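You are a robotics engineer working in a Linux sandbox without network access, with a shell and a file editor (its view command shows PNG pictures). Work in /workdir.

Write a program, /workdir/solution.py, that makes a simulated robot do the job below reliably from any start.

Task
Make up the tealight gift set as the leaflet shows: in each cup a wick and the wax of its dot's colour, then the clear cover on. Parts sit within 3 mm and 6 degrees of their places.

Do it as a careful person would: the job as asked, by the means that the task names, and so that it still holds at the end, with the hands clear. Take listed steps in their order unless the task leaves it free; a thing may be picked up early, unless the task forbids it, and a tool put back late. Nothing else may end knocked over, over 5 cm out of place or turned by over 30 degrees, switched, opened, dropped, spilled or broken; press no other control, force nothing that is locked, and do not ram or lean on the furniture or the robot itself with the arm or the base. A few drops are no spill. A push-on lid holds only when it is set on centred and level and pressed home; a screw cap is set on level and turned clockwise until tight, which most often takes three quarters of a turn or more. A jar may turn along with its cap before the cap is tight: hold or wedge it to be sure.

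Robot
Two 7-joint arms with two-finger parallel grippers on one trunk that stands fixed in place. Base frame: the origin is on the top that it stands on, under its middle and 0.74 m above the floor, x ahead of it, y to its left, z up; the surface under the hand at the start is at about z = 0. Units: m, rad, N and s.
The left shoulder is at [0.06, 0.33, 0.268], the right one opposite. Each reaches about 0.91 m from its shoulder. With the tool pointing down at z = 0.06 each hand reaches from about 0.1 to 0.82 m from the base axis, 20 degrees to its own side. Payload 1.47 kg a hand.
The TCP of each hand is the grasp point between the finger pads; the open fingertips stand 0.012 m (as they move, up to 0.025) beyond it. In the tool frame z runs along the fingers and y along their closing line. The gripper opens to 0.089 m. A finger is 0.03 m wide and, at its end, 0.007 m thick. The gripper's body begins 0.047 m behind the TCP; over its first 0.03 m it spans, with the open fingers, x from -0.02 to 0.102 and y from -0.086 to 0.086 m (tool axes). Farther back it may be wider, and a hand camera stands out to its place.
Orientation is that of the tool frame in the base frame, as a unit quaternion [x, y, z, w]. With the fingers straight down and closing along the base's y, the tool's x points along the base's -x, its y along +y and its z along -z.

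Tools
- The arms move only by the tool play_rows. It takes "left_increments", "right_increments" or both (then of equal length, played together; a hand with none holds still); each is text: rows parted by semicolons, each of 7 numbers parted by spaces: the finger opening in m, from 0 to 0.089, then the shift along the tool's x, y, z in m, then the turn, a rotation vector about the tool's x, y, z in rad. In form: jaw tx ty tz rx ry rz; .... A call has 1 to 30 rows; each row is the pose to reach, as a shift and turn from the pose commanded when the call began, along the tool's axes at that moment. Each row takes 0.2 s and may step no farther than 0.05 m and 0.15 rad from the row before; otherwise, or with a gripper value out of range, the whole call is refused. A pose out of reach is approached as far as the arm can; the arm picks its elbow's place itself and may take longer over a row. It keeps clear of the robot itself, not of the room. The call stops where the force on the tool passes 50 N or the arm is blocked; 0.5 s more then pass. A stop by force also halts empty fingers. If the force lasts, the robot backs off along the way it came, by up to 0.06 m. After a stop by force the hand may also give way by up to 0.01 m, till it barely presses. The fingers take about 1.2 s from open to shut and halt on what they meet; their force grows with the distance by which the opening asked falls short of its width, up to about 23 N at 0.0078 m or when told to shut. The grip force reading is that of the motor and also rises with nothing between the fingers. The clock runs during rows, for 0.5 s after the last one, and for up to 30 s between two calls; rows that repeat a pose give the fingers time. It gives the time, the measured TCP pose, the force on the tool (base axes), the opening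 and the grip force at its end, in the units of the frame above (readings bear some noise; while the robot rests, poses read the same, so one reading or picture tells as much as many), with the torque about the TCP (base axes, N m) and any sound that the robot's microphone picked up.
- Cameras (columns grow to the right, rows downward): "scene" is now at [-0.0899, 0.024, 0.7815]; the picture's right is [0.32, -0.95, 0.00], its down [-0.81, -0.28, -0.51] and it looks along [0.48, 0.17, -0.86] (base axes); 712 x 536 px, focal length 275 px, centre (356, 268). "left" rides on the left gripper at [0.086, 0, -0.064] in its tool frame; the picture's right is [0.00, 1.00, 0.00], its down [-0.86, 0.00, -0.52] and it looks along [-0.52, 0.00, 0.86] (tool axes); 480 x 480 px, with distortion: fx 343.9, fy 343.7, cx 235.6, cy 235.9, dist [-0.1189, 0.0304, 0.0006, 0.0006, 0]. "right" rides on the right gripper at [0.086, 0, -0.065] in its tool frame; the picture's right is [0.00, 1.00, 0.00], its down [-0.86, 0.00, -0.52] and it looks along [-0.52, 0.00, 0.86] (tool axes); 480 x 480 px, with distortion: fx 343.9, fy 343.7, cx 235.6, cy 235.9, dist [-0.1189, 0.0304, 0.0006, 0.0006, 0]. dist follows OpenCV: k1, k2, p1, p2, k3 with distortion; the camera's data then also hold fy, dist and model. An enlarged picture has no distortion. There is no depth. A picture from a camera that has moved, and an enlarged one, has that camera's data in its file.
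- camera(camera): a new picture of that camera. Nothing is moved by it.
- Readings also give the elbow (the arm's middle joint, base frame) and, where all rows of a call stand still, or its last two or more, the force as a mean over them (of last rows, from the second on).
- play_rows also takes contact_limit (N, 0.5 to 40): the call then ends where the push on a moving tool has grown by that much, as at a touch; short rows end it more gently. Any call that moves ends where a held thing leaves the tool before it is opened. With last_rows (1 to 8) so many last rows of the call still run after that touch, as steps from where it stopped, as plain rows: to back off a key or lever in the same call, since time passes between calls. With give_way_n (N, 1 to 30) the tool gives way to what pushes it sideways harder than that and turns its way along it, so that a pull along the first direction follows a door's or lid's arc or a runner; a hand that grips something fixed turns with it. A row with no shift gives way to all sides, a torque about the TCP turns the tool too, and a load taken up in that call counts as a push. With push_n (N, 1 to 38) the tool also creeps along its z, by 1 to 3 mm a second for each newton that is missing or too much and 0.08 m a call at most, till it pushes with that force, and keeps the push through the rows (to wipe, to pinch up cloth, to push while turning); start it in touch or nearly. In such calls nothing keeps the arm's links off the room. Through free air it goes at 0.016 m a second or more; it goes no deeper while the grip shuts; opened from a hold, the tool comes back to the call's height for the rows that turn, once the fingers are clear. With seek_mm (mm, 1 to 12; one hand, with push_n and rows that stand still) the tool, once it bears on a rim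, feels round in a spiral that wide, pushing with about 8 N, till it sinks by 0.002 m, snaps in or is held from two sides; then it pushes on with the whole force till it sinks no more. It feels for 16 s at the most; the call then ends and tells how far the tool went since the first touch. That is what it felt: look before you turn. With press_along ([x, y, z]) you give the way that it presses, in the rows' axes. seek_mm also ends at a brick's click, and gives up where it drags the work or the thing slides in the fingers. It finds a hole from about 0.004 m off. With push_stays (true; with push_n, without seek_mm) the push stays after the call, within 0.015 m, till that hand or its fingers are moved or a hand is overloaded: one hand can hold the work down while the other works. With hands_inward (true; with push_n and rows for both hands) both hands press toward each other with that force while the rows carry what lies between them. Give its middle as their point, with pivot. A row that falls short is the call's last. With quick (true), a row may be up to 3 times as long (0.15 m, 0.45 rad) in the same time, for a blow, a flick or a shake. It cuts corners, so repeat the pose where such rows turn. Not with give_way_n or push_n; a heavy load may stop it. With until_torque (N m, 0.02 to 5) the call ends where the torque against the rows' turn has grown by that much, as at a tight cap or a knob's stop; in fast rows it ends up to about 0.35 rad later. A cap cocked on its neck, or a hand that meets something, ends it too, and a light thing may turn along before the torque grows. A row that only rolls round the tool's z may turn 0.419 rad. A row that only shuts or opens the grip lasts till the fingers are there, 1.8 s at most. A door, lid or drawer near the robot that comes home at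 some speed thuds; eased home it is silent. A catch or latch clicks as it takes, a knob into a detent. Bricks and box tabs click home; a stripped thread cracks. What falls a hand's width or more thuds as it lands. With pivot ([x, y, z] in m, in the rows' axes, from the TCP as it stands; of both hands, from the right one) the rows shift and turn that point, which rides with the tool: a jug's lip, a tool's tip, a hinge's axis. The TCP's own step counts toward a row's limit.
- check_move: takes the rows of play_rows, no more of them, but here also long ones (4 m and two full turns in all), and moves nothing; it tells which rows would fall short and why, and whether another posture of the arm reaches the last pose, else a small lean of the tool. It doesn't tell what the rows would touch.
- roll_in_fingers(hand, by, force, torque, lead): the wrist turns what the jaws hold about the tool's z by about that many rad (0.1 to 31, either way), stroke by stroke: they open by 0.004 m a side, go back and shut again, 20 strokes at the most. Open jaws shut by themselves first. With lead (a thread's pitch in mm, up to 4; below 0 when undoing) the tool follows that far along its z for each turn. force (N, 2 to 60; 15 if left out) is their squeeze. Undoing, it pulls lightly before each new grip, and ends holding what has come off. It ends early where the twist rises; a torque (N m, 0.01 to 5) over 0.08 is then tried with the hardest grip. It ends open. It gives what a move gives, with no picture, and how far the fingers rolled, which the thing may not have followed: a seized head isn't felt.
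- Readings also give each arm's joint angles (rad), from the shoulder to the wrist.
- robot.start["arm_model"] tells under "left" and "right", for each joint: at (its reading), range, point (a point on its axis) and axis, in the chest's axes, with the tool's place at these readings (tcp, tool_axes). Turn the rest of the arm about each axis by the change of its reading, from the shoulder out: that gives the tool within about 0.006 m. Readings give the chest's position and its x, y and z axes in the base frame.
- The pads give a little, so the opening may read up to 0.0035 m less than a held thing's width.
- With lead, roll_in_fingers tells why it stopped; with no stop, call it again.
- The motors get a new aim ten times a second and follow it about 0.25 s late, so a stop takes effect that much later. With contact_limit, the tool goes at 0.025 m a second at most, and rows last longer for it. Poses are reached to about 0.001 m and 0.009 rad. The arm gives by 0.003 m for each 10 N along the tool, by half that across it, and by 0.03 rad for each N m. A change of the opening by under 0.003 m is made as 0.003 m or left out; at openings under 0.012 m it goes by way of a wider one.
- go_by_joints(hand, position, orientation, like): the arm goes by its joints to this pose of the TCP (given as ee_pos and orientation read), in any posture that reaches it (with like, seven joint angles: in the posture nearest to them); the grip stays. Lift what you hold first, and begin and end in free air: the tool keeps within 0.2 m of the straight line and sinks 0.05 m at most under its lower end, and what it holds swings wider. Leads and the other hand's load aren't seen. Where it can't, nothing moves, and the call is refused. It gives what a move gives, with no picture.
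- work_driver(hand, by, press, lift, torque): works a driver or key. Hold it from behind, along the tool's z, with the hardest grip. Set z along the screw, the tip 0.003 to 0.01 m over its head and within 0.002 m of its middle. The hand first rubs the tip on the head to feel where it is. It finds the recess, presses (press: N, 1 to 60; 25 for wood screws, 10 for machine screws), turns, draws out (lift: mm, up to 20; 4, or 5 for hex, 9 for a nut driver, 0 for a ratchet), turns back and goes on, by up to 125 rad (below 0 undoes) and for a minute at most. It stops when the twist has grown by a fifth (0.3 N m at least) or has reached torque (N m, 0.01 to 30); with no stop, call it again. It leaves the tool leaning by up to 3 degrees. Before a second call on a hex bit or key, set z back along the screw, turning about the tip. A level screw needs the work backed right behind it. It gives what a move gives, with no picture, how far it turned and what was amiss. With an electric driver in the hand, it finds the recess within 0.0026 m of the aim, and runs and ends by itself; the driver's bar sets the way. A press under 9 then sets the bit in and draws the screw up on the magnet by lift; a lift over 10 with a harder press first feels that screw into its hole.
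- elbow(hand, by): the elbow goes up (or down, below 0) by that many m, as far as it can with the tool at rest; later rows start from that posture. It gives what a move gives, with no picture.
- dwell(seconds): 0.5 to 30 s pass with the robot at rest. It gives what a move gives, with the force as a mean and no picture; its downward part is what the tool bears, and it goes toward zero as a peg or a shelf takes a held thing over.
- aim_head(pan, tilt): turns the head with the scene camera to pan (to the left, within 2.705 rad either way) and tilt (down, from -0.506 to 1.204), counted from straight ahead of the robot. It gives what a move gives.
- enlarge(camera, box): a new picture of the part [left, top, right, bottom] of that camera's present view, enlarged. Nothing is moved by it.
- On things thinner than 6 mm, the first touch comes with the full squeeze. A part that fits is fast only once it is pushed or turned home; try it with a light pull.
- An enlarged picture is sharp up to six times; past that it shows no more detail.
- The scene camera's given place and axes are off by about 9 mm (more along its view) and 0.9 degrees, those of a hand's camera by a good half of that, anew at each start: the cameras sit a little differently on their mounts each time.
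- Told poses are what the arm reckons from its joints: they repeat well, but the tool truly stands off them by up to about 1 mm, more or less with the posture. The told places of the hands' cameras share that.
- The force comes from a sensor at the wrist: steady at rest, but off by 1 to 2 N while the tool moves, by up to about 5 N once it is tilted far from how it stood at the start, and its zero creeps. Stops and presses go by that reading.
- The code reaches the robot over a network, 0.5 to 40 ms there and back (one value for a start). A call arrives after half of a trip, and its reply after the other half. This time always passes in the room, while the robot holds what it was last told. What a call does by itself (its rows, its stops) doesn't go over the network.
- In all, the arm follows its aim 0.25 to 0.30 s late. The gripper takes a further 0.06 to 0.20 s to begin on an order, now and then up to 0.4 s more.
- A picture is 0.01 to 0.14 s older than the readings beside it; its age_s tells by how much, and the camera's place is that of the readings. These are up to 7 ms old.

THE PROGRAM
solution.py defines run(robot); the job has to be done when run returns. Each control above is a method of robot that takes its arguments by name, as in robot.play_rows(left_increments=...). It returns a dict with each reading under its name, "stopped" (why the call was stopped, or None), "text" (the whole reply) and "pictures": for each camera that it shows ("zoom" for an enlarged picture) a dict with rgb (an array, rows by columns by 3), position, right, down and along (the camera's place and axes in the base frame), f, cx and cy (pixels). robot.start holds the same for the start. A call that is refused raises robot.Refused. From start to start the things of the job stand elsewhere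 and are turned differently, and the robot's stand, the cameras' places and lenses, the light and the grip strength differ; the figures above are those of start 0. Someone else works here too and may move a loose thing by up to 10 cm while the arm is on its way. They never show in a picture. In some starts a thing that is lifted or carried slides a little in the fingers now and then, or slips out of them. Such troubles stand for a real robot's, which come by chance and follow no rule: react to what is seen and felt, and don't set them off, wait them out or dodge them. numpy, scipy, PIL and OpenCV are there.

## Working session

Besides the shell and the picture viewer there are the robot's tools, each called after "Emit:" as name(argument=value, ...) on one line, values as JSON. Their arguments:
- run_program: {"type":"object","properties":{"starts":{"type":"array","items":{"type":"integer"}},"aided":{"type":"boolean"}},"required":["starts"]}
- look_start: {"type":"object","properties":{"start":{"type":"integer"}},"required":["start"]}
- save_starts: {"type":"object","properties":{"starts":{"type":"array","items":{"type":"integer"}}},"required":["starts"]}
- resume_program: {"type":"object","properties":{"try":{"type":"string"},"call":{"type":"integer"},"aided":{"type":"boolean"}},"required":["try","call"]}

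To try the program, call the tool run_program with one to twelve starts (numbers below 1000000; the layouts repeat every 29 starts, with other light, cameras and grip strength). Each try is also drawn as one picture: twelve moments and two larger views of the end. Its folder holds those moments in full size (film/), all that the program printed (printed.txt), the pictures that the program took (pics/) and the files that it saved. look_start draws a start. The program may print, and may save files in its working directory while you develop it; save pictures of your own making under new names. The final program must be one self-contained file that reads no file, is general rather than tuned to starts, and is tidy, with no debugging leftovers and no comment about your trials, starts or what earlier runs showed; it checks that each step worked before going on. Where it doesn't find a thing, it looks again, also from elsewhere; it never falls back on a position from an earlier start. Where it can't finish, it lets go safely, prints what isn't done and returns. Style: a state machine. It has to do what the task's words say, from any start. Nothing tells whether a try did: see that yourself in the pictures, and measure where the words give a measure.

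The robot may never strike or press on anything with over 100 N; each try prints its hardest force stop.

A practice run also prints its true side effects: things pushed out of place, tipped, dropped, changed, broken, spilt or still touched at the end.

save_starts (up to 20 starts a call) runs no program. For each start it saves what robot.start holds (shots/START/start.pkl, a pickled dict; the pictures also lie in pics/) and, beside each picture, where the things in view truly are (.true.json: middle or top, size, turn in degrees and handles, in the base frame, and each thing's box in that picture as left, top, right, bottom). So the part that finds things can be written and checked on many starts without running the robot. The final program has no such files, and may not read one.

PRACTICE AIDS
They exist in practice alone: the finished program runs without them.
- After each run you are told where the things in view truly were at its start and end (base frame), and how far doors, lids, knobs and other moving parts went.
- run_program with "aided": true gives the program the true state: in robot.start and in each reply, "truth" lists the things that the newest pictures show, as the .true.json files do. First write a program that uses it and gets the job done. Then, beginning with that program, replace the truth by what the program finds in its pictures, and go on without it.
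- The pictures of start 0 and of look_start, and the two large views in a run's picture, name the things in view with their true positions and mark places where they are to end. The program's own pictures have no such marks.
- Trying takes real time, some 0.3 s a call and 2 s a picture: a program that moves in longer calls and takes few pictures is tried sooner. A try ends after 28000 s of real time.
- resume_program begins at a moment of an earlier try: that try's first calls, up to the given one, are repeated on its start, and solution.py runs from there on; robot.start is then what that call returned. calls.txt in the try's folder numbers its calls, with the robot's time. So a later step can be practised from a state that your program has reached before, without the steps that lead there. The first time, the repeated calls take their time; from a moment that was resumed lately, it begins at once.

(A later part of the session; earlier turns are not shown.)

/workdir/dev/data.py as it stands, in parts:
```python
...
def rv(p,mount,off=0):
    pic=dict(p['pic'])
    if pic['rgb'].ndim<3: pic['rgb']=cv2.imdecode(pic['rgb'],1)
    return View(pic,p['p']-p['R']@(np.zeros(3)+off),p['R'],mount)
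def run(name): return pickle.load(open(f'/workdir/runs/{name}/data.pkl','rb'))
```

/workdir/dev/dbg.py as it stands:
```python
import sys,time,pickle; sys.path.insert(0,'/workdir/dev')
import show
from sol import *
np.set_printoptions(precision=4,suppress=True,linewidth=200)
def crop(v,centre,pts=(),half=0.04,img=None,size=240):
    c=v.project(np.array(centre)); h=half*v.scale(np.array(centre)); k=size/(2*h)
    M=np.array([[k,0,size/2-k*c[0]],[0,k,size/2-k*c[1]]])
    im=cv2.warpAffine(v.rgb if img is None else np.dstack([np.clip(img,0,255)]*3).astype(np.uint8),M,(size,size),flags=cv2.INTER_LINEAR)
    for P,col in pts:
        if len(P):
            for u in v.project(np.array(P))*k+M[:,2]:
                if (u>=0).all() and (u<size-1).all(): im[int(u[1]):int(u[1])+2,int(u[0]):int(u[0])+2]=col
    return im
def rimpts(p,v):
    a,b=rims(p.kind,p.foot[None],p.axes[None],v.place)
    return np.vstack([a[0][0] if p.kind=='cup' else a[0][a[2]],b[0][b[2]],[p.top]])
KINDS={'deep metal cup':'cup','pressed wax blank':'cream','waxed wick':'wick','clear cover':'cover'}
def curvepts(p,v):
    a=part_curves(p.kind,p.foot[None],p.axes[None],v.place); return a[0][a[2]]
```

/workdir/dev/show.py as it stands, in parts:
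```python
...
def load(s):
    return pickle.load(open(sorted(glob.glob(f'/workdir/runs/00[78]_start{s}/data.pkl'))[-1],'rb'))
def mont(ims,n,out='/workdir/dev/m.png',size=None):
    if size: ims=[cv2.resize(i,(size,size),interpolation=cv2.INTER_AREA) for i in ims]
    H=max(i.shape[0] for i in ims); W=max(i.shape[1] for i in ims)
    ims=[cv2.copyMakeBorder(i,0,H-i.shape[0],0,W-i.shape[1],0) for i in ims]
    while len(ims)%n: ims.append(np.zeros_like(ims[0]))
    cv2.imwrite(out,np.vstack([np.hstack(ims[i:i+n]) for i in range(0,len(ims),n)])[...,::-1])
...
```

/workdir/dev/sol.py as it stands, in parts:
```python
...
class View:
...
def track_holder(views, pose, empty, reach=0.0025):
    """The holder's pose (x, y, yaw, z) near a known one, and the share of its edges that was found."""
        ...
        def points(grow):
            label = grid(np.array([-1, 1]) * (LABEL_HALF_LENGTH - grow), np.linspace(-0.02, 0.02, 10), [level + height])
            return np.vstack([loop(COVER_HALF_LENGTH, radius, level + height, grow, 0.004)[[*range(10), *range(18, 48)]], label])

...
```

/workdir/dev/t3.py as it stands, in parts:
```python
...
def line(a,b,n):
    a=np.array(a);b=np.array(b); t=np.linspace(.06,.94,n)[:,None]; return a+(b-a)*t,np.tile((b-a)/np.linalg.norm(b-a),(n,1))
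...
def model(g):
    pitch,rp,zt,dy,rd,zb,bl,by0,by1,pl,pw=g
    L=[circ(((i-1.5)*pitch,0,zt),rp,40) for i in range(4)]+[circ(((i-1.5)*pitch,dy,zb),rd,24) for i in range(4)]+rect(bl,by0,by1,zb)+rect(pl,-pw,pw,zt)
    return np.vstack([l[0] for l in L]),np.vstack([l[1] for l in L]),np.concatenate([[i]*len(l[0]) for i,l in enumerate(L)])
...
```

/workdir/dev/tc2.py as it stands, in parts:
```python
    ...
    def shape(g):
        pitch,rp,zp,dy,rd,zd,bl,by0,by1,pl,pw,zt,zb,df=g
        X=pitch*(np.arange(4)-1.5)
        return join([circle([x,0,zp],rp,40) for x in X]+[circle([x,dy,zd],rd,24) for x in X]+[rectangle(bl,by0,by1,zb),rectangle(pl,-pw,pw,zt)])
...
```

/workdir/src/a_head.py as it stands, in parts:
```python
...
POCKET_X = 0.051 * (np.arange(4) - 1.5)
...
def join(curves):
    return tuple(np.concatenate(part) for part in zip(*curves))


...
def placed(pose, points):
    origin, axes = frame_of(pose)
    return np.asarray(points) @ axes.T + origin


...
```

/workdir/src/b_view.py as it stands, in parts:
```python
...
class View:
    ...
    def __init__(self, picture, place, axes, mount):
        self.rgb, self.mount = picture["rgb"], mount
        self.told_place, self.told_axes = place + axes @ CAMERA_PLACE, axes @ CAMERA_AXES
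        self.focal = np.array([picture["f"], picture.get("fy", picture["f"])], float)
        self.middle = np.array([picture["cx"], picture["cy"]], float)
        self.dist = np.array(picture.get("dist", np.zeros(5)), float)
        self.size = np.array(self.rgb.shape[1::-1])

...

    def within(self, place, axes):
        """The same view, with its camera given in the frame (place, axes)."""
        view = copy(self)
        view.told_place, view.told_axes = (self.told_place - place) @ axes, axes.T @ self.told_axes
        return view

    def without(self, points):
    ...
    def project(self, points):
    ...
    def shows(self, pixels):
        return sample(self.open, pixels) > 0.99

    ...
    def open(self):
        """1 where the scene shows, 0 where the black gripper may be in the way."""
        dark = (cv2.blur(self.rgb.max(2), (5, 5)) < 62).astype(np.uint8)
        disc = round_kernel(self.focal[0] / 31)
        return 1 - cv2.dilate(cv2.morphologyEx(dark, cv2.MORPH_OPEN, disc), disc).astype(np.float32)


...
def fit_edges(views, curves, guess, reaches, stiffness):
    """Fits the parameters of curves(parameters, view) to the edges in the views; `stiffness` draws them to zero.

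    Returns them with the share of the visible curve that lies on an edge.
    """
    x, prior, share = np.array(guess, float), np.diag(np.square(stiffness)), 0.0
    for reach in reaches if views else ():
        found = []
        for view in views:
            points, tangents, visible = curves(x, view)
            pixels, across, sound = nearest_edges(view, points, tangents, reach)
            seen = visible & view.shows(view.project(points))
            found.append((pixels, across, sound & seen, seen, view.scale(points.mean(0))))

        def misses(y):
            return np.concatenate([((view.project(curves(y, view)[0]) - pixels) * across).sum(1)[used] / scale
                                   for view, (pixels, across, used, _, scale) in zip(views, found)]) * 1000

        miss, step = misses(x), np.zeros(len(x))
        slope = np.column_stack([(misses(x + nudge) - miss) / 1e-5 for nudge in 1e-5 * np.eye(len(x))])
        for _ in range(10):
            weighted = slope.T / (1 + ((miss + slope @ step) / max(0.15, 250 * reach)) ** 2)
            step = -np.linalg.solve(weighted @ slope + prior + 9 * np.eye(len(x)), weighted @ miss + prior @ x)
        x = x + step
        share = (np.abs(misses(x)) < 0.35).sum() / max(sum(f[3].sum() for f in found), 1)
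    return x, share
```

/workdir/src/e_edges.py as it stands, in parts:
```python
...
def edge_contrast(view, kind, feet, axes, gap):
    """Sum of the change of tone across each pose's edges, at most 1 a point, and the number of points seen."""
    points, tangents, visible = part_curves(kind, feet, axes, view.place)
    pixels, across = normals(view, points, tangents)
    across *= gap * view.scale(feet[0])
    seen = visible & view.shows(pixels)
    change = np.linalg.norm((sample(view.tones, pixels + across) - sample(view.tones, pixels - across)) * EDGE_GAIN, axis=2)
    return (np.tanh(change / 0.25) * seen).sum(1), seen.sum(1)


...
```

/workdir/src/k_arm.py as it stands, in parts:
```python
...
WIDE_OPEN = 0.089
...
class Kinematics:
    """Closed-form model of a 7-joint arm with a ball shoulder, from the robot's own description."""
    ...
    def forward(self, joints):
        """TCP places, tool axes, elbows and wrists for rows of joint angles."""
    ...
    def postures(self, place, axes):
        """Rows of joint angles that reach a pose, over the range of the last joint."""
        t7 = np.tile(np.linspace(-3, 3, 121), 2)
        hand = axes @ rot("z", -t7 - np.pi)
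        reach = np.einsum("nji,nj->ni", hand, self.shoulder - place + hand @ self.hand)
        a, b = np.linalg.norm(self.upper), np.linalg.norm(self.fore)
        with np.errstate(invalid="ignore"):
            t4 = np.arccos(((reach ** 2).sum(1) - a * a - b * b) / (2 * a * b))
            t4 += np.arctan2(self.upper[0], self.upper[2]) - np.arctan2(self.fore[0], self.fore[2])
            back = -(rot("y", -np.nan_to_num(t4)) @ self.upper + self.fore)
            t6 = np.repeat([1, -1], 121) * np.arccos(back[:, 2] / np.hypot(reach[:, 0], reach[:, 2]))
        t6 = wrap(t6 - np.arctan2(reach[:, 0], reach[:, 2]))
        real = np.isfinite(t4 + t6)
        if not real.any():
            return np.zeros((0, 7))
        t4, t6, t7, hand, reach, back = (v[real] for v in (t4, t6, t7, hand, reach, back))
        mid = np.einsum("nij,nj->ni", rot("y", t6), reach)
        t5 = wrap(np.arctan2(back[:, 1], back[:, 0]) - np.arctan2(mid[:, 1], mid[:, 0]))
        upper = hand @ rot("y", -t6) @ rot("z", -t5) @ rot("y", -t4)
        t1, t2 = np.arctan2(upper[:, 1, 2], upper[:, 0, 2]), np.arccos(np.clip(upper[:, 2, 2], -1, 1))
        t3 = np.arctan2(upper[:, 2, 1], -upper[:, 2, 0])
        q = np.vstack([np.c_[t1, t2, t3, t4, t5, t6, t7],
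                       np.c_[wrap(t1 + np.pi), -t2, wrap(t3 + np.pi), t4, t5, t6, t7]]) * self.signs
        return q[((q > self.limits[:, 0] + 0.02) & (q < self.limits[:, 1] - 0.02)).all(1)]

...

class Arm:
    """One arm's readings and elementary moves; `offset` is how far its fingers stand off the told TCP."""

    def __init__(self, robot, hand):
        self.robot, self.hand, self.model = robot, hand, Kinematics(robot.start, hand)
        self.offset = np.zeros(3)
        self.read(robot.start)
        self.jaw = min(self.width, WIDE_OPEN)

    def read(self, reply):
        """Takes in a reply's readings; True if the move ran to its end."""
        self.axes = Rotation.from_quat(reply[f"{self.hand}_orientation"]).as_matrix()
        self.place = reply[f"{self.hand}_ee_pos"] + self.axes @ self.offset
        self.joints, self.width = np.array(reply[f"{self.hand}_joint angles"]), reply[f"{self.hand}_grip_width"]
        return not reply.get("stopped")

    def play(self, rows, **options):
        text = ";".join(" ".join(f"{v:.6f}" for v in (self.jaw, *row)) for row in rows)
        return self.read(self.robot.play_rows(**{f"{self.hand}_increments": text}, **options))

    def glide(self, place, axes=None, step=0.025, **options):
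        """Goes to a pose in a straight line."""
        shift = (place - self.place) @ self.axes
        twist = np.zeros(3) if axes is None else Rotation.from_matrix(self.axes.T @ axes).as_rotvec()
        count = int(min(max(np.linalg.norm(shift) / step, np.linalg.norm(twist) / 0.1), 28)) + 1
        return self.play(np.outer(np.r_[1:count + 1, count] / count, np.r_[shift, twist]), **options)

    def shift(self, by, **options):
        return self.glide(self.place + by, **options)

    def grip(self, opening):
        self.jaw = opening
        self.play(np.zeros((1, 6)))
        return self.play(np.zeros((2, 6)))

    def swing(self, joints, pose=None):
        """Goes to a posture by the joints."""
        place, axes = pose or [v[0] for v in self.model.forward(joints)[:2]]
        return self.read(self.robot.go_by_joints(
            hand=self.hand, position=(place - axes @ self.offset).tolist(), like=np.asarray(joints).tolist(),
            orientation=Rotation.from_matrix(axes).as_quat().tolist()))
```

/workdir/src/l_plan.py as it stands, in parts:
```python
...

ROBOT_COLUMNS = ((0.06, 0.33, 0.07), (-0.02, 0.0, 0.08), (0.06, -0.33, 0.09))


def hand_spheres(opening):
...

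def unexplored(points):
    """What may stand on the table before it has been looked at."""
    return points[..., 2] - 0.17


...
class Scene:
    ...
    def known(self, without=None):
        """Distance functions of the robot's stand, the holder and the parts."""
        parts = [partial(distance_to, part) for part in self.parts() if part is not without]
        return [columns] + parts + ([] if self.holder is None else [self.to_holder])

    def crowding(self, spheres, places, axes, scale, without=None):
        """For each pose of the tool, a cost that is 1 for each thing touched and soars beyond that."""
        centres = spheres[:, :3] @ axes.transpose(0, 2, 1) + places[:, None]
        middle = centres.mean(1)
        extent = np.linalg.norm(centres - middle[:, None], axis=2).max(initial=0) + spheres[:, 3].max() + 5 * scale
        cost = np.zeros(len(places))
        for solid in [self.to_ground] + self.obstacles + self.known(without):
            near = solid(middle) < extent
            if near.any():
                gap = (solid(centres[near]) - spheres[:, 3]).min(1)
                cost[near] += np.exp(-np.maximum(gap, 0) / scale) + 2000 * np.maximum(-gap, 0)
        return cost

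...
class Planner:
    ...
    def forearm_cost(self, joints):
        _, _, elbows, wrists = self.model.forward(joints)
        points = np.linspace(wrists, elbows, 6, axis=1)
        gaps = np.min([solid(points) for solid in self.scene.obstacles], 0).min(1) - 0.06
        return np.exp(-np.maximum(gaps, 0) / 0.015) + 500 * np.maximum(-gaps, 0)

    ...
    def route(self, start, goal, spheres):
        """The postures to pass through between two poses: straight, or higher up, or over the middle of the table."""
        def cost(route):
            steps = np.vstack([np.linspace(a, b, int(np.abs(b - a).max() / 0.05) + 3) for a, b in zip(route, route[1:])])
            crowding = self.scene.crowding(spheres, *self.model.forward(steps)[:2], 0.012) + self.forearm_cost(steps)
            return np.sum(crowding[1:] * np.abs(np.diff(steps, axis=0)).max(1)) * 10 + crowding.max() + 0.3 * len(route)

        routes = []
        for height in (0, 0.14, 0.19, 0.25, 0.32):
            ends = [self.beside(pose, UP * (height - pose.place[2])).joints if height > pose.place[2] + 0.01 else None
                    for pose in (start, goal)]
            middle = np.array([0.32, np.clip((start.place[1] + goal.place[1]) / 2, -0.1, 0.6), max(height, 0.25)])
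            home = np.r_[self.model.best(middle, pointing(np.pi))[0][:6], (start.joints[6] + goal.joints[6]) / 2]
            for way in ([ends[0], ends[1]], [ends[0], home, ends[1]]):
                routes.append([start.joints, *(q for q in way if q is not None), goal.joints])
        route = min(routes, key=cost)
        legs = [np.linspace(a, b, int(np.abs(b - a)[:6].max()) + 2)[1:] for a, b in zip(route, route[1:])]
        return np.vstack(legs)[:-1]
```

```bash
cd /workdir && cat src/m_machine.py dev/spy.py dev/build.py dev/data.py
```

```text
# ---------------------------------------------------------------- the state machine

SEAT_LEVEL = {"cup": POCKET_FLOOR, "wick": POCKET_FLOOR + CUP_FLOOR, "wax": POCKET_FLOOR + CUP_FLOOR, "cover": POCKET_FLOOR}
# For each layer: how high over its seat a part first meets something, the push in N, and how far short it may stop.
INSERTION = {"cup": (0.008, 7, 0.0035), "wick": (0.003, 2, 0.003), "wax": (0.038, 3, 0.008), "cover": (0.008, 9, 0.003)}
HOVER_LEVEL = 0.08
FINGER_BOX = [106, 220, 366, 480]
SURE = {"cover": 0.6, "wick": 0.62, "cup": 0.6, **dict.fromkeys(WAXES, 0.6)}
MOST_SETBACKS = 8


class Setback(Exception):
    """Something didn't work out; the machine recovers and looks at the table anew."""


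def require(condition, trouble):
    if not condition:
        raise Setback(trouble)


def flat_pose(part):
    return np.r_[part.foot[:2], np.arctan2(part.axes[1, 0], part.axes[0, 0])]


def settled(part):
    """A measured part, set exactly upright or exactly on its support where it nearly is."""
    if part.kind != "cover" and part.tilt < (0.25 if part.kind == "wick" else 0.1):
        part = replace(part, foot=part.middle - UP * SIZES[part.kind][1] / 2, axes=np.eye(3))
    lowest = part.foot[2] - foot_height(part.kind, part.up[2])
    level = BOARD_TOP * (lowest > BOARD_TOP / 2)
    return replace(part, foot=part.foot + UP * (level - lowest)) if abs(level - lowest) < 0.003 else part


def measure(views, guess):
    """A loose part near a guess, as the views show it."""
    if guess.kind == "cover":
        return fit_cover(views, flat_pose(guess), 0.008)
    if guess.kind == "wick":
        return settled(fit_wick(views, guess))
    part = fit_round(views, guess.kind, guess.middle[:2])
    blotchy = blotchiness(views, part)
    if (part.kind == "cup" and blotchy < 0.04) or (part.kind == "cream" and blotchy > 0.03):
        part.score = 0.0
    return settled(part)


def candidates(views, kind, area, taken):
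    """What may be loose parts of a kind within an area, likeliest first."""
    if kind == "cover":
        guesses = [Part(kind, *frame_of(pose)) for pose in cover_guesses(views, area, 3)]
    elif kind == "wick":
        guesses = wick_guesses(views, area, 14 if len(views) > 2 else 4, taken)
    else:
        guesses = [Part(kind, np.r_[spot, 0]) for spot in round_spots(views, kind, area, 3 if kind in WAXES[:3] else 10)]
    return sorted((measure(views, guess) for guess in guesses), key=lambda part: -part.score)


class Machine:
    """Each state is a method that does one thing, checks it and returns the next state."""

    def __init__(self, robot):
        self.robot, self.arm, self.scene = robot, Arm(robot, "left"), Scene()
        self.planner = Planner(self.arm.model, self.scene)
        self.mount, self.sweep, self.sweeps = np.zeros(6), [], 0
        self.colours, self.steps, self.step = None, [], None
        self.part = self.held = self.goal = None
        self.setbacks = Counter()

    def run(self):
        state = self.make_room
        while state:
            try:
                state = state()
            except (Setback, self.robot.Refused) as trouble:
                print(f"{self.describe(self.step)}: {trouble}")
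                self.setbacks[self.step] += 1
                if self.setbacks[self.step] > MOST_SETBACKS + 2:
                    break
                state = self.recover if self.setbacks[self.step] <= MOST_SETBACKS else self.finish
        undone = [self.describe(step) for step in self.steps if step not in self.scene.seated]
        print("The gift set is made up." if self.steps and not undone else f"Not done: {', '.join(undone) or 'everything'}.")

    # ---- helpers

    def describe(self, step):
        if step is None:
            return "looking round"
        return "the cover" if step[0] == "cover" else f"the {step[0]} at the {self.colours[step[1]]} dot"

    def kind(self, step):
        return self.colours[step[1]] if step[0] == "wax" else step[0]

    def seat(self, step):
        """Where a step's part belongs."""
        along = 0 if step[0] == "cover" else POCKET_X[step[1]]
        return Part(self.kind(step), np.array([along, 0, SEAT_LEVEL[step[0]]])).out_of(*frame_of(self.scene.holder))

    def pose(self):
        return Pose(self.arm.place, self.arm.axes, self.arm.joints)

    def spheres(self, opening=None):
        """The hand as it is, or at another opening while it is empty, and its load."""
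        if self.held:
            return np.vstack([hand_spheres(self.arm.width), part_spheres(self.held)])
        return hand_spheres(opening or self.arm.width)

    def snap(self, box=None):
        if box:
            return View(self.robot.enlarge(camera="left", box=box)["pictures"]["zoom"], self.mount)
        view = View(self.robot.camera(camera="left")["pictures"]["left"], self.mount)
        return view.without(hull_points(self.held.out_of(self.arm.place, self.arm.axes))) if self.held else view

    def moved(self, ran):
        require(ran, "the move was stopped")

    def travel(self, goal):
        require(goal.joints is not None, "no pose of the hand is clear and in reach")
        self.goal = goal
        for joints in self.planner.route(self.pose(), goal, self.spheres()):
            self.moved(self.arm.swing(joints))
        self.moved(self.arm.swing(goal.joints, (goal.place, goal.axes)))

    def view_from(self, pose):
        self.travel(pose)
        if not self.held and self.arm.jaw < WIDE_OPEN:
            self.arm.grip(WIDE_OPEN)
        return self.snap()

    def look(self, part):
        """Two close views of a part from different sides."""
        views = []
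        for _ in range(2):
            views.append(self.view_from(self.planner.viewpoint(
                part.middle, self.spheres(WIDE_OPEN), self.pose(), views, 0.27 if part.kind == "cover" else 0.2)))
        return views

    def has_hold(self, kind):
        return abs(self.arm.width - PINCH_WIDTH[kind]) < (0.0012 if kind == "wick" else 0.002)

    def let_go(self):
        self.arm.grip(release_opening(self.held.kind))
        self.held = None
        self.moved(self.arm.shift(UP * 0.05))

    def is_new(self, part):
        """Whether a find is neither a known part nor a picture on something tall."""
        clear = min(solid(np.r_[part.middle[:2], 0.055]) for solid in self.scene.obstacles) > -0.01
        return clear and all(distance_to(other, part.middle) > 0.006 for other in self.scene.parts())

    def taken(self, points):
        return np.min([solid(points) - 0.003 for solid in self.scene.known()] + [solid(points) for solid in self.scene.obstacles], 0) < 0.001

    def missing(self, kind):
        wanted = sum(self.kind(step) == kind for step in self.steps if step not in self.scene.seated)
        return wanted - sum(part.kind == kind for part in self.scene.loose + [self.held] if part)

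    def map_obstacles(self):
        wood, known = wood_tones(self.sweep), self.scene.known()
        self.scene.boards = find_boards(self.sweep, wood)
        self.scene.obstacles = find_obstacles(self.sweep, wood, lambda points: np.min([solid(points) for solid in known], 0))

    # ---- states

    def make_room(self):
        """Parks the right arm high up and lifts the left hand over the table."""
        right = Arm(self.robot, "right")
        right.read(self.robot.elbow(hand="right", by=0.3))
        right.shift([-0.03, 0, 0.1])
        self.moved(right.swing(np.array([0.1, -0.6, 0, 1.6, 0, 0.9, np.clip(right.joints[6], -2.5, 2.5)])))
        self.moved(self.arm.glide(np.array([np.clip(self.arm.place[0], 0.25, 0.38), min(self.arm.place[1], 0.65), 0.33])))
        return self.survey

    def survey(self):
        """Sweeps the camera over the table, each time along another path, and finds the holder."""
        axes = pointing(np.pi / 2 + np.pi * (self.sweeps // 2 % 2), 0.45)
        stations = [(0.38 - 0.11 * ((i + self.sweeps) % 2), y, 0.29) for i, y in enumerate(np.linspace(-0.2, 0.7, 10))]
        self.sweep, self.sweeps = [], self.sweeps + 1
        for station in stations[::1 if self.arm.place[1] < 0.25 else -1]:
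            places = (station - axes @ CAMERA_PLACE)[None]
            pose = self.planner.easiest(places, axes[None], self.scene.crowding(self.spheres(WIDE_OPEN), places, axes[None], 0.01))
            if pose.joints is not None:
                self.sweep.append(self.view_from(pose))
        pose = find_holder(self.sweep)
        if self.colours is None:
            require(pose is not None, "the holder is not in sight")
            self.scene.holder = pose
            return self.calibrate
        views = facing_views(self.sweep, self.scene.holder[:2])
        fits = [track_holder(views, self.scene.holder, self.scene.empty_pockets())]
        if pose is not None:
            fits.append(track_holder(facing_views(self.sweep, pose[:2]), np.r_[pose, 0], self.scene.empty_pockets(), 0.004))
        holder, share = max(fits, key=lambda fit: fit[1])
        self.note("holder", holder, [fit[1] for fit in fits])
        require(share > 0.4, "the holder is not in sight")
        self.scene.holder = holder
        return self.take_stock

    def calibrate(self):
        """Looks at the empty holder from all round to fit the camera's mount, and reads the dots."""
        views = [view for view in self.sweep if holder_guesses(view)]
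        self.scene.holder, _ = calibrate(views, self.mount, self.scene.holder)
        self.map_obstacles()
        middle = placed(self.scene.holder, UP * 0.02)
        for yaw, lean in ((1.2, 0.5), (1.2, 0.0), (2.9, 0.1), (4.5, 0.0), (4.5, 0.5)):
            pose = self.planner.viewpoint(middle, self.spheres(WIDE_OPEN), self.pose(), (), 0.19, yaw + np.array([0, -0.4, 0.4]), [lean])
            if pose.joints is not None:
                views.append(self.view_from(pose))
        holder, share = calibrate(views, self.mount, self.scene.holder)
        colours = [colour_at(views, dot) for dot in placed(holder, DOTS)]
        self.note("calibrated", holder, self.mount, share, colours)
        require(share > 0.4 and set(colours) == set(WAXES), "the holder and its dots don't read clearly")
        self.arm.grip(0.04)
        self.arm.offset += finger_offset(self.snap(FINGER_BOX).within(self.arm.place, self.arm.axes), self.arm.width)
        self.arm.grip(WIDE_OPEN)
        self.note("offset", self.arm.offset)
        self.scene.holder, self.colours = np.r_[holder, 0], colours
        pockets = np.argsort(columns(placed(holder, POCKETS))).tolist()
        self.steps = [*product(("cup", "wick", "wax"), pockets), ("cover", None)]
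        return self.take_stock

    def take_stock(self):
        """Finds the loose parts in the sweep; wicks that it shows only faintly get a closer look."""
        earlier, self.scene.loose = [part for part in self.scene.loose if part.kind == "wick"], []
        for kind in ("cover", *WAXES, "cup"):
            for part in candidates(self.sweep, kind, WORK_AREA, self.taken) if self.missing(kind) > 0 else []:
                if part.score > SURE[kind] and self.missing(kind) > 0 and self.is_new(part):
                    self.scene.loose.append(part)
        self.map_obstacles()
        guesses = candidates(self.sweep, "wick", WORK_AREA, self.taken) if self.missing("wick") > 0 else []
        guesses, looks = sorted(guesses + [replace(part, score=SURE["wick"]) for part in earlier], key=lambda part: -part.score), 0
        while guesses and self.missing("wick") > 0:
            guess = guesses.pop(0)
            if not self.is_new(guess):
                continue
            if guess.score > SURE["wick"]:
                self.scene.loose.append(guess)
            elif looks < 6:
                views, looks = self.look(guess), looks + 1
                finds = [measure(views, guess), *candidates(views, "wick", guess.middle[:2] + [[-0.09], [0.09]], self.taken)]
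                self.note("close look", guess, finds)
                guesses[:0] = [part for part in finds if part.score > SURE["wick"]]
        return self.choose

    def choose(self):
        """Takes up the first step that isn't done, and a part for it."""
        self.step = next((step for step in self.steps if step not in self.scene.seated), None)
        if self.held:
            return self.carry if self.step and self.held.kind == self.kind(self.step) else self.set_down
        if self.step is None:
            return self.finish
        parts = sorted((part for part in self.scene.loose if part.kind == self.kind(self.step)), key=lambda part: part.tilt)
        require(parts, "no such part is in sight")
        self.part = parts[self.setbacks[self.step] // 2 % len(parts)]
        return self.locate

    def locate(self):
        """Measures the chosen part from close by."""
        found = measure(self.look(self.part), self.part)
        self.scene.loose.remove(self.part)
        self.note("located", found)
        require(found.score > SURE[found.kind], "the part is not where it was")
        self.scene.loose.append(found)
        self.part = found
        return self.grasp

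    def grasp(self):
        """Takes the part and lifts it."""
        arm, part = self.arm, self.part
        pose = self.planner.picking(part, self.seat(self.step))
        require(pose.joints is not None, "there is no room to take the part")
        self.note("pick", pose.place, pose.axes[:, 2], pose.cost, part.into(pose.place, pose.axes))
        arm.grip(approach_opening(part.kind))
        self.travel(self.planner.beside(pose, -APPROACH * pose.axes[:, 2]))
        shift, likeness = level_shift(self.snap(), part, 0.004)
        self.note("shift", shift, likeness)
        require(likeness > 0.3, "the part has been moved")
        self.moved(arm.glide(pose.place + shift - 0.015 * pose.axes[:, 2], pose.axes))
        arm.glide(pose.place + shift, pose.axes, contact_limit=3)
        require(np.linalg.norm(arm.place - pose.place - shift) < 0.003, "the fingers met something")
        arm.grip(max(PINCH_WIDTH[part.kind] - 0.005, 0))
        require(self.has_hold(part.kind), "the fingers missed the part")
        held = replace(part, foot=part.foot + shift).into(arm.place, arm.axes)
        self.scene.loose.remove(part)
        self.held = squeezed(held)
        self.moved(arm.shift(UP * 0.02))
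        self.moved(arm.shift(-0.04 * arm.axes[:, 2]))
        require(self.has_hold(part.kind), "the part slipped out")
        return self.carry

    def carry(self):
        """Brings the held part over its seat, and measures both in the same place."""
        seat = self.seat(self.step)
        pose = self.planner.seating(seat, self.held)
        if pose.joints is None:
            return self.set_down
        shift = UP * (HOVER_LEVEL - seat.foot[2]) + (seat.axes[:, 1] * 0.07 if seat.kind == "cover" else 0)
        self.travel(self.planner.beside(pose, shift))
        holder, share = track_holder([self.snap()], self.scene.holder, self.scene.empty_pockets())
        self.note("holder", holder, share)
        require(share > 0.4, "the holder has been moved")
        self.scene.holder = holder
        held = fit_held(self.snap(FINGER_BOX).within(self.arm.place, self.arm.axes).whole(), self.held)
        self.note("held", self.held, held)
        require(self.has_hold(held.kind), "the part slipped out")
        if held.kind != "wick":
            self.held = held
        return self.insert

    def insert(self):
        """Lowers the held part onto its seat and lets go."""
        arm, seat, (entry, push, short) = self.arm, self.seat(self.step), INSERTION[self.step[0]]
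        now = self.held.out_of(arm.place, arm.axes)
        axes = upright_along(now.up).T @ arm.axes
        if seat.kind == "cover":
            axes = rot("z", wrap(2 * (self.scene.holder[2] - flat_pose(now)[2])) / 2) @ axes
        place = seat.foot - axes @ self.held.foot
        self.moved(arm.glide(place + UP * (HOVER_LEVEL - seat.foot[2]), axes))
        for _ in range(2):
            self.moved(arm.glide(place + UP * (entry + 0.005), axes, contact_limit=3))
        arm.glide(place - UP * 0.002, axes, step=0.003, contact_limit=push)
        self.note("inserted", arm.place - place)
        if arm.place[2] - place[2] > short and seat.kind in ("cup", "cover"):
            arm.play(np.zeros((3, 6)), push_n=9, seek_mm=5, press_along=(-UP @ arm.axes).round(4).tolist())
            self.note("sought", arm.place - place)
        require(self.has_hold(seat.kind) and arm.place[2] - place[2] < short, "the part doesn't go in")
        self.let_go()
        return self.verify

    def verify(self):
        """Checks that the part sits on its seat."""
        views = self.look(self.seat(self.step))
        empty = [i for i in self.scene.empty_pockets() if i != self.step[1]]
        holder, share = track_holder(views, self.scene.holder, empty)
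        if share > 0.4:
            self.scene.holder = holder
        seat = self.seat(self.step)
        found = refit(views, seat, 0.002, 0.06)
        self.note("verify", share, found, found.foot - seat.foot, found.tilt)
        self.scene.seated[self.step] = seat.into(*frame_of(self.scene.holder))
        return self.choose

    def set_down(self):
        """Leaves the held part on a free spot, from where it can be taken anew."""
        pose = self.planner.setting_down(self.scene.free_spots(), self.held)
        require(pose.joints is not None, "there is no room to set the part down")
        self.note("set down", pose.place, pose.axes[:, 2], pose.cost, self.held.out_of(pose.place, pose.axes))
        self.travel(self.planner.beside(pose, UP * 0.05))
        self.moved(self.arm.glide(pose.place + UP * 0.012, pose.axes))
        self.arm.glide(pose.place - UP * 0.008, pose.axes, step=0.002, contact_limit=2)
        self.note("touched", self.arm.place - pose.place)
        part = self.held.out_of(self.arm.place, self.arm.axes)
        self.let_go()
        if part.kind != "cover" and part.tilt < 0.8:
            part = Part(part.kind, part.foot - UP * foot_height(part.kind, part.up[2]))
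        self.scene.loose.append(part)
        self.part = part
        return self.locate if self.step and part.kind == self.kind(self.step) else self.choose

    def recover(self):
        """Gets the hand clear after a setback."""
        if self.goal:
            self.planner.shunned.append(self.goal)
        if self.held and not self.has_hold(self.held.kind):
            self.held = None
        if not self.held:
            self.arm.grip(min(max(self.arm.jaw, self.arm.width + 0.008), WIDE_OPEN))
        if self.arm.place[2] < 0.1:
            self.arm.shift(UP * 0.015)
            self.arm.shift(UP * 0.02 - 0.04 * self.arm.axes[:, 2])
        return self.survey if self.sweeps else self.make_room

    def finish(self):
        """Sets down what is still held and takes the hand away."""
        if self.held and self.has_hold(self.held.kind):
            self.set_down()
        self.held = None
        places, axes = np.array([[0.3, 0.3, 0.32]]), pointing(np.pi)[None]
        self.travel(self.planner.easiest(places, axes, np.zeros(1)))

    def note(self, *args):
        pass


def squeezed(part):
    """A part in the tool frame, as the closing pads leave it: centred between them and square to them."""
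    axes = rot("y", np.arctan2(part.up[0], part.up[2]))
    return replace(part, foot=part.top * [1, 0, 1] - axes[:, 2] * SIZES[part.kind][1], axes=axes)


def run(robot):
    Machine(robot).run()


import pickle, time, traceback
np.set_printoptions(precision=4, suppress=True, linewidth=250)
NAMES={'deep metal cup':'cup','pressed wax blank':'wax','waxed wick':'wick','clear cover':'cover','tealight holder':'holder'}
class SpyRobot:
    def __init__(s,robot,log): s.r=robot; s.start=robot.start; s.Refused=robot.Refused; s.log=log; s.truth=[]; s.n=0; s.last=robot.start
    def __getattr__(s,name):
        def call(**k):
            s.n+=1
            try: o=getattr(s.r,name)(**k)
            except s.Refused as e: print(f'   #{s.n} {name} REFUSED',e,k if name!='play_rows' else '',file=s.log); raise
            if o.get('truth') is not None and name in('camera','enlarge'): s.truth=[t for t in o['truth'] if 'size' in t]
            if name in('camera','enlarge'): s.pic=o['pictures']['left' if name=='camera' else 'zoom']
            else: s.last=o
            snd=[l for l in o['text'].split('\n') if 'sound' in l.lower() or 'microphone' in l.lower()]
            if o.get('stopped') or snd or 'seek_mm' in k: print(f'   #{s.n} {name} stop:',str(o.get('stopped'))[:130],snd,'p',o.get('left_ee_pos'),'F',o.get('left_wrist_force'),'w',o.get('left_grip_width'),o['text'][:300] if 'seek_mm' in k else '',file=s.log)
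            return o
        return call
class SpyMachine(Machine):
    def __init__(s,robot):
        s.log=open('log.txt','w',buffering=1); s.data=[]; s.state=None; s.t0=time.time()
        super().__init__(SpyRobot(robot,s.log))
        for n in 'make_room survey calibrate take_stock choose locate grasp carry insert verify inspect set_down recover finish'.split():
            if hasattr(s,n): setattr(s,n,s.wrap(n,getattr(s,n)))
    def wrap(s,n,f):
        def g():
            s.state=n; s.data.append(dict(state=n,step=s.step,call=s.robot.n,part=s.pk(s.part),held=s.pk(s.held),holder=s.scene.holder,loose=[s.pk(p) for p in s.scene.loose],seated={k:s.pk(p) for k,p in s.scene.seated.items()},pics=[],offset=s.arm.offset.copy(),colours=s.colours))
            if n!='choose': print(f'[{n}] {s.step} call {s.robot.n} clock {s.robot.last["clock"]:.0f} real {time.time()-s.t0:.0f} cpu {time.process_time():.0f}',file=s.log)
            try: r=f()
            except Exception as e: print('  !! SETBACK' if isinstance(e,(Setback,s.robot.Refused)) else traceback.format_exc(),e,'w',s.arm.width,file=s.log); raise
            if n=='take_stock':
                T=[t for d in s.data[-3:] for p in d['pics'] for t in p['truth']]
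                for p in s.scene.loose: print('     ',s.fmt(p,T),file=s.log)
            return r
        return g
    def pk(s,p): return p and (p.kind,p.foot,p.axes,p.score)
    def snap(s,box=None):
        v=super().snap(box)
        pic=dict(s.robot.pic); pic['rgb']=cv2.imencode('.png',pic['rgb'])[1]
        s.data[-1]['pics'].append(dict(pic=pic,p=s.arm.place,R=s.arm.axes,w=s.arm.width,truth=s.robot.truth,box=box,held=s.pk(s.held)))
        return v
    def fmt(s,a,T=None):
        if isinstance(a,list): return '['+', '.join(s.fmt(x) for x in a)+']'
        if isinstance(a,Part):
            k='wax' if a.kind in WAXES else a.kind
            T=[t for t in (T or s.robot.truth) if NAMES.get(t['name'])==k]
            x=min(T,key=lambda t:np.linalg.norm(a.middle-t['centre'])) if T else None
            e=f" err{((a.middle-x['centre'])*1000).round(1)} t{x['tilt']}" if x and np.linalg.norm(a.middle-x['centre'])<0.02 else ''
            return f"<{a.kind} {(a.middle*1000).round(1)} up{a.up.round(2)} t{np.degrees(a.tilt):.0f} s{a.score:.2f}{e}>"
        if isinstance(a,float): return f'{a:.3f}'
        return str(a)
    def note(s,*a):
        extra=''
        if a[0] in('holder','calibrated'): extra=[(t['centre'],t['yaw']) for t in s.robot.truth if 'holder' in t['name']]
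        if a[0]=='held': extra='world '+s.fmt(a[1].out_of(s.arm.place,s.arm.axes))+s.fmt(a[2].out_of(s.arm.place,s.arm.axes))
        print('  ',*[s.fmt(x) for x in a],extra,file=s.log)
def run(robot):
    m=SpyMachine(robot)
    try: m.run()
    finally: pickle.dump(dict(data=m.data,mount=m.mount,start={k:v for k,v in robot.start.items() if k!='pictures'}),open('data.pkl','wb'))
    print('calls',m.robot.n,'real',round(time.time()-m.t0))
import glob,sys
parts=sorted(glob.glob('/workdir/src/[a-y]_*.py'))
txt=''.join(open(p).read() for p in parts)
open('/workdir/dev/sol.py','w').write(txt)
if len(sys.argv)>1:
    extra=''.join(open(p).read() for p in sys.argv[1:] if p!='-')
    open('/workdir/solution.py','w').write(txt+extra)
import sys; sys.path.insert(0,'/workdir/dev')
from dbg import *
import glob,os
def rv(p,mount,off=0):
    pic=dict(p['pic'])
    if pic['rgb'].ndim<3: pic['rgb']=cv2.imdecode(pic['rgb'],1)
    return View(pic,p['p']-p['R']@(np.zeros(3)+off),p['R'],mount)
def run(name): return pickle.load(open(f'/workdir/runs/{name}/data.pkl','rb'))
```

```bash
cd /workdir && cp -r src dev/src_bak3 && python3 - <<'EOF'
import re
def sub(path, old, new, count=1):
    s=open(path).read()
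    assert old in s, (path, old)
    open(path,'w').write(s.replace(old,new,count))

# ---- arm
s=open('src/k_arm.py').read()
i=s.index('class Arm:')
s=s[:i]+'''class Arm:
    """One arm's readings and elementary moves. A move returns whether it ran to its end."""

    def __init__(self, robot, hand):
        self.robot, self.hand, self.model = robot, hand, Kinematics(robot.start, hand)
        self.read(robot.start)
        self.jaw = min(self.width, WIDE_OPEN)

    def read(self, reply):
        self.place = np.array(reply[f"{self.hand}_ee_pos"])
        self.axes = Rotation.from_quat(reply[f"{self.hand}_orientation"]).as_matrix()
        self.joints, self.width = np.array(reply[f"{self.hand}_joint angles"]), reply[f"{self.hand}_grip_width"]
        return not reply.get("stopped")

    def row_to(self, place, axes):
        return np.concatenate([(place - self.place) @ self.axes, Rotation.from_matrix(self.axes.T @ axes).as_rotvec()], -1)

    def play(self, rows, **options):
        text = ";".join(" ".join(f"{v:.6f}" for v in (self.jaw, *row)) for row in rows)
        return self.read(self.robot.play_rows(**{f"{self.hand}_increments": text}, **options))

    def glide(self, place, axes=None, step=0.025, **options):
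        """Goes to a pose in a straight line."""
        row = self.row_to(place, self.axes if axes is None else axes)
        count = int(min(max(np.linalg.norm(row[:3]) / step, np.linalg.norm(row[3:]) / 0.1), 28)) + 1
        return self.play(np.outer(np.r_[1:count + 1, count] / count, row), **options)

    def shift(self, by, **options):
        return self.glide(self.place + by, **options)

    def follow(self, places, axes):
        """Goes through poses that lie a row's step apart."""
        for rows in np.array_split(np.arange(len(places)), len(places) // 25 + 1):
            if not self.play(self.row_to(places[rows], axes[rows])):
                return False
            left = self.row_to(places[rows[-1]], axes[rows[-1]])
            if np.linalg.norm(left[:3]) > 0.01 or np.linalg.norm(left[3:]) > 0.035:
                return False
        return True

    def grip(self, opening):
        self.jaw = opening
        self.play(np.zeros((1, 6)))
        return self.play(np.zeros((2, 6)))

    def swing(self, joints):
        """Goes to a posture by the joints, on a way of the robot's choosing: for use high over the table."""
        place, axes = (v[0] for v in self.model.forward(joints)[:2])
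        return self.read(self.robot.go_by_joints(hand=self.hand, position=place.tolist(), like=np.asarray(joints).tolist(),
                                                 orientation=Rotation.from_matrix(axes).as_quat().tolist()))
'''
s=s.replace("t7 = np.tile(np.linspace(-3, 3, 121), 2)","t7 = np.tile(np.linspace(-2.6, 2.6, 121), 2)")
open('src/k_arm.py','w').write(s)

# ---- planner
sub('src/l_plan.py','''def unexplored(points):''','''def walls(points):
    return np.minimum(WALLS[0] - points[..., 0], points[..., 1] - WALLS[1])


def unexplored(points):''')
sub('src/l_plan.py','''(0.06, -0.33, 0.09))
''','''(0.06, -0.33, 0.09))
WALLS = (0.645, -0.5)
''')
sub('src/l_plan.py','for solid in [self.to_ground] + self.obstacles + self.known(without):','for solid in [self.to_ground, walls] + self.obstacles + self.known(without):')
sub('src/l_plan.py','for solid in self.scene.obstacles], 0).min(1) - 0.06','for solid in self.scene.obstacles + [walls]], 0).min(1) - 0.06')
s=open('src/l_plan.py').read()
i=s.index('        route = min(routes, key=cost)')
s=s[:i]+'''        return min(routes, key=cost)

    def path(self, route):
        """The tool's places and axes along a route, a row's step apart, with a pause at each corner."""
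        rows = []
        for a, b in zip(route, route[1:]):
            share = np.linspace(0, 1, 60)
            places, axes = self.model.forward(a + np.outer(share, b - a))[:2]
            turns = Rotation.from_matrix(axes[1:] @ axes[:-1].transpose(0, 2, 1)).magnitude()
            progress = np.r_[0, np.cumsum(np.maximum(np.linalg.norm(np.diff(places, axis=0), axis=1) / 0.035, turns / 0.105) + 1e-6)]
            marks = np.interp(np.linspace(0, progress[-1], int(progress[-1]) + 2)[1:], progress, share)
            rows.append(a + np.outer(np.r_[marks, 1], b - a))
        return self.model.forward(np.vstack(rows))[:2]
'''
open('src/l_plan.py','w').write(s)

# ---- view: floor, drop within
sub('src/b_view.py','''    def within(self, place, axes):
        """The same view, with its camera given in the frame (place, axes)."""
        view = copy(self)
        view.told_place, view.told_axes = (self.told_place - place) @ axes, axes.T @ self.told_axes
        return view
''','''    def above(self, level):
        """The same view, with what lies under a level counted as hidden."""
        view = copy(self)
        view.floor = level
        return view
''')
sub('src/b_view.py','self.size = np.array(self.rgb.shape[1::-1])','self.size, self.floor = np.array(self.rgb.shape[1::-1]), -np.inf')
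sub('src/b_view.py','seen = visible & view.shows(view.project(points))','seen = visible & view.shows(view.project(points)) & (points[:, 2] > view.floor)')
sub('src/e_edges.py','seen = visible & view.shows(pixels)\n    change','seen = visible & view.shows(pixels) & (points[..., 2] > view.floor)\n    change')
EOF
python3 dev/build.py; cat dev/tstock.py dev/dbg.py dev/show.py; ls runs; ls runs/010_*
```

```text
from data import *
import sol, multiprocessing as mp
cv2.setNumThreads(1)
np.set_printoptions(precision=1)
C=pickle.load(open('dev/cal2.pkl','rb'))
NAMES={'deep metal cup':'cup','pressed wax blank':'wax','waxed wick':'wick','clear cover':'cover'}
def sweeps(name):
    D=run(name); mount=C[name][0] if name in C else D['mount']
    if '008' in name: yield 0,[rv(d,mount) for d in D['data'] if d['tag']=='survey'],D['things'],np.r_[C[name][1],0],{}
    else:
        n=0
        for d,e in zip(D['data'],D['data'][1:]):
            if d['state']=='survey' and not d['held'] and len(d['pics'])>5 and n<3:
                n+=1; T={(t['name'],tuple(t['centre'])):t for p in d['pics'] for t in p['truth']}
                V=[rv(p,mount,d['offset']) for p in d['pics']]
                if name in C and d['call']<100: h=np.r_[C[name][1],0]
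                else: h=track_holder(facing_views(V,d['holder'][:2]),np.r_[d['holder'][:3],0],[i for i in range(4) if ('cup',i) not in d['seated']])[0] if d['holder'] is not None else np.r_[find_holder(V),0]
                yield d['call'],V,list(T.values()),h,{k:Part(*p) for k,p in d['seated'].items()}
def job(name):
    out=[]
    for call,V,T,h,seated in sweeps(name):
        m=Machine.__new__(Machine); m.scene=Scene(h); m.scene.seated=seated; m.sweep=V; t0=time.time()
        line=f'{name} {call}:'
        T=[t for t in T if t['name'] in NAMES and m.scene.to_holder(np.r_[t['centre'][:2],0.01])>0]
        def match(p):
            k='wax' if p.kind in WAXES else p.kind
            x=min([t for t in T if NAMES[t['name']]==k],key=lambda t:np.linalg.norm(p.middle-t['centre']),default=None)
            return x if x and np.linalg.norm(p.middle-x['centre'])<0.008 else None
        got=[]
        for kind in ('cover',*WAXES,'cup','wick'):
            if kind=='wick': m.map_obstacles()
            for p in candidates(V,kind,WORK_AREA,m.taken):
                if not m.is_new(p) or p.score<(0.42 if kind=='wick' else 0.45): continue
                x=match(p)
                if x: got.append(x); m.scene.loose.append(p)
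                if not x: line+=f' FALSE {kind} {p.score:.2f}@{(p.middle*1000).round().astype(int).tolist()}'
                elif p.score<0.75 or np.linalg.norm(p.middle-x['centre'])>0.003: line+=f' {kind} {p.score:.2f} e{np.linalg.norm(p.middle-x["centre"])*1000:.0f}'
        for t in T:
            if t not in got: line+=f" MISS {NAMES[t['name']]} {t['centre']} t{t['tilt']}"
        out.append(line+f' ({time.time()-t0:.0f}s)')
    return out
if __name__=='__main__':
    with mp.Pool(2) as pool:
        for out in pool.imap(job,sys.argv[1:] or list(C)): print('\n'.join(out),flush=True)
import sys,time,pickle; sys.path.insert(0,'/workdir/dev')
import show
from sol import *
np.set_printoptions(precision=4,suppress=True,linewidth=200)
def crop(v,centre,pts=(),half=0.04,img=None,size=240):
    c=v.project(np.array(centre)); h=half*v.scale(np.array(centre)); k=size/(2*h)
    M=np.array([[k,0,size/2-k*c[0]],[0,k,size/2-k*c[1]]])
    im=cv2.warpAffine(v.rgb if img is None else np.dstack([np.clip(img,0,255)]*3).astype(np.uint8),M,(size,size),flags=cv2.INTER_LINEAR)
    for P,col in pts:
        if len(P):
            for u in v.project(np.array(P))*k+M[:,2]:
                if (u>=0).all() and (u<size-1).all(): im[int(u[1]):int(u[1])+2,int(u[0]):int(u[0])+2]=col
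    return im
def rimpts(p,v):
    a,b=rims(p.kind,p.foot[None],p.axes[None],v.place)
    return np.vstack([a[0][0] if p.kind=='cup' else a[0][a[2]],b[0][b[2]],[p.top]])
KINDS={'deep metal cup':'cup','pressed wax blank':'cream','waxed wick':'wick','clear cover':'cover'}
def curvepts(p,v):
    a=part_curves(p.kind,p.foot[None],p.axes[None],v.place); return a[0][a[2]]
import sys,pickle,cv2,numpy as np,glob
def load(s):
    return pickle.load(open(sorted(glob.glob(f'/workdir/runs/00[78]_start{s}/data.pkl'))[-1],'rb'))
def mont(ims,n,out='/workdir/dev/m.png',size=None):
    if size: ims=[cv2.resize(i,(size,size),interpolation=cv2.INTER_AREA) for i in ims]
    H=max(i.shape[0] for i in ims); W=max(i.shape[1] for i in ims)
    ims=[cv2.copyMakeBorder(i,0,H-i.shape[0],0,W-i.shape[1],0) for i in ims]
    while len(ims)%n: ims.append(np.zeros_like(ims[0]))
    cv2.imwrite(out,np.vstack([np.hstack(ims[i:i+n]) for i in range(0,len(ims),n)])[...,::-1])
if __name__=='__main__':
    D=load(sys.argv[1]); tags=sys.argv[2].split(',')
    mont([d['pic']['rgb'] for d in D['data'] if d['tag'] in tags],int(sys.argv[3]),size=int(sys.argv[4]) if len(sys.argv)>4 else None)
003_start0
004_start0
005_start0
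006_start0
007_start10
007_start5
008_start1
008_start10
008_start11
008_start13
008_start15
008_start21
008_start22
008_start24
008_start25
008_start27
008_start28
008_start9
009_start20
009_start8
010_start13
010_start20
010_start21
010_start22
010_start24
010_start8
runs/010_start13:
calls.txt
data.pkl
film
film.png
log.txt
pics
printed.txt
solution.py

runs/010_start20:
calls.txt
data.pkl
film
film.png
log.txt
pics
printed.txt
solution.py

runs/010_start21:
calls.txt
data.pkl
film
film.png
log.txt
pics
printed.txt
solution.py

runs/010_start22:
calls.txt
data.pkl
film
film.png
log.txt
pics
printed.txt
solution.py

runs/010_start24:
calls.txt
data.pkl
film
film.png
log.txt
pics
printed.txt
solution.py

runs/010_start8:
calls.txt
data.pkl
film
film.png
log.txt
pics
printed.txt
solution.py
```

```bash
cd /workdir && cat > dev/tver.py <<'EOF'
from data import *
C=pickle.load(open('dev/cal2.pkl','rb'))
np.set_printoptions(precision=1)
SEAT={"cup":0.016,"wick":0.019,"wax":0.0201,"cover":0.016}
def cases(names):
    for name in names:
        D=run(name); mount=C[name][0] if name in C else D['mount']
        for d in D['data']:
            if d['state']=='verify' and len(d['pics'])>=2:
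                V=[rv(p,mount,d.get('offset',0)) for p in d['pics']]
                empty=[i for i in range(4) if ('cup',i) not in d['seated'] and i!=d['step'][1]]
                h,share=track_holder(V,np.r_[d['holder'][:3],0],empty)
                yield name,d,V,h,share
if __name__=='__main__':
    ims=[]
    for name,d,V,h,share in cases(sys.argv[1:]):
        st=d['step']; c=placed(h,[0 if st[1] is None else POCKET_X[st[1]],0,0.035])
        print(name,st,round(share,2),h[3]*1000)
        ims+=[crop(v,c,half=0.04 if st[1] is not None else 0.13,size=200) for v in V[:2]]
    show.mont(ims,8)
EOF
python3 dev/tver.py 010_start22
```

```text
010_start22 ('cup', 3) 0.87 0.024710147797708103
010_start22 ('cup', 2) 0.87 -0.14477239287770532
010_start22 ('cup', 1) 0.65 -0.4238645150775218
010_start22 ('cup', 0) 0.84 -0.11216268699764508
010_start22 ('wick', 3) 0.83 -0.21330901594018375
010_start22 ('wick', 2) 0.73 0.09199943884183068
010_start22 ('wick', 1) 0.72 -0.5536998032911398
010_start22 ('wick', 0) 0.71 -0.28039486247513257
010_start22 ('wax', 3) 0.79 -0.5096770252730143
010_start22 ('wax', 2) 0.8 0.003610808074264052
010_start22 ('wax', 1) 0.84 -0.2885375872177707
010_start22 ('wax', 0) 0.77 -0.47046886609718347
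010_start22 ('cover', None) 0.38 -0.7445619001460619
```

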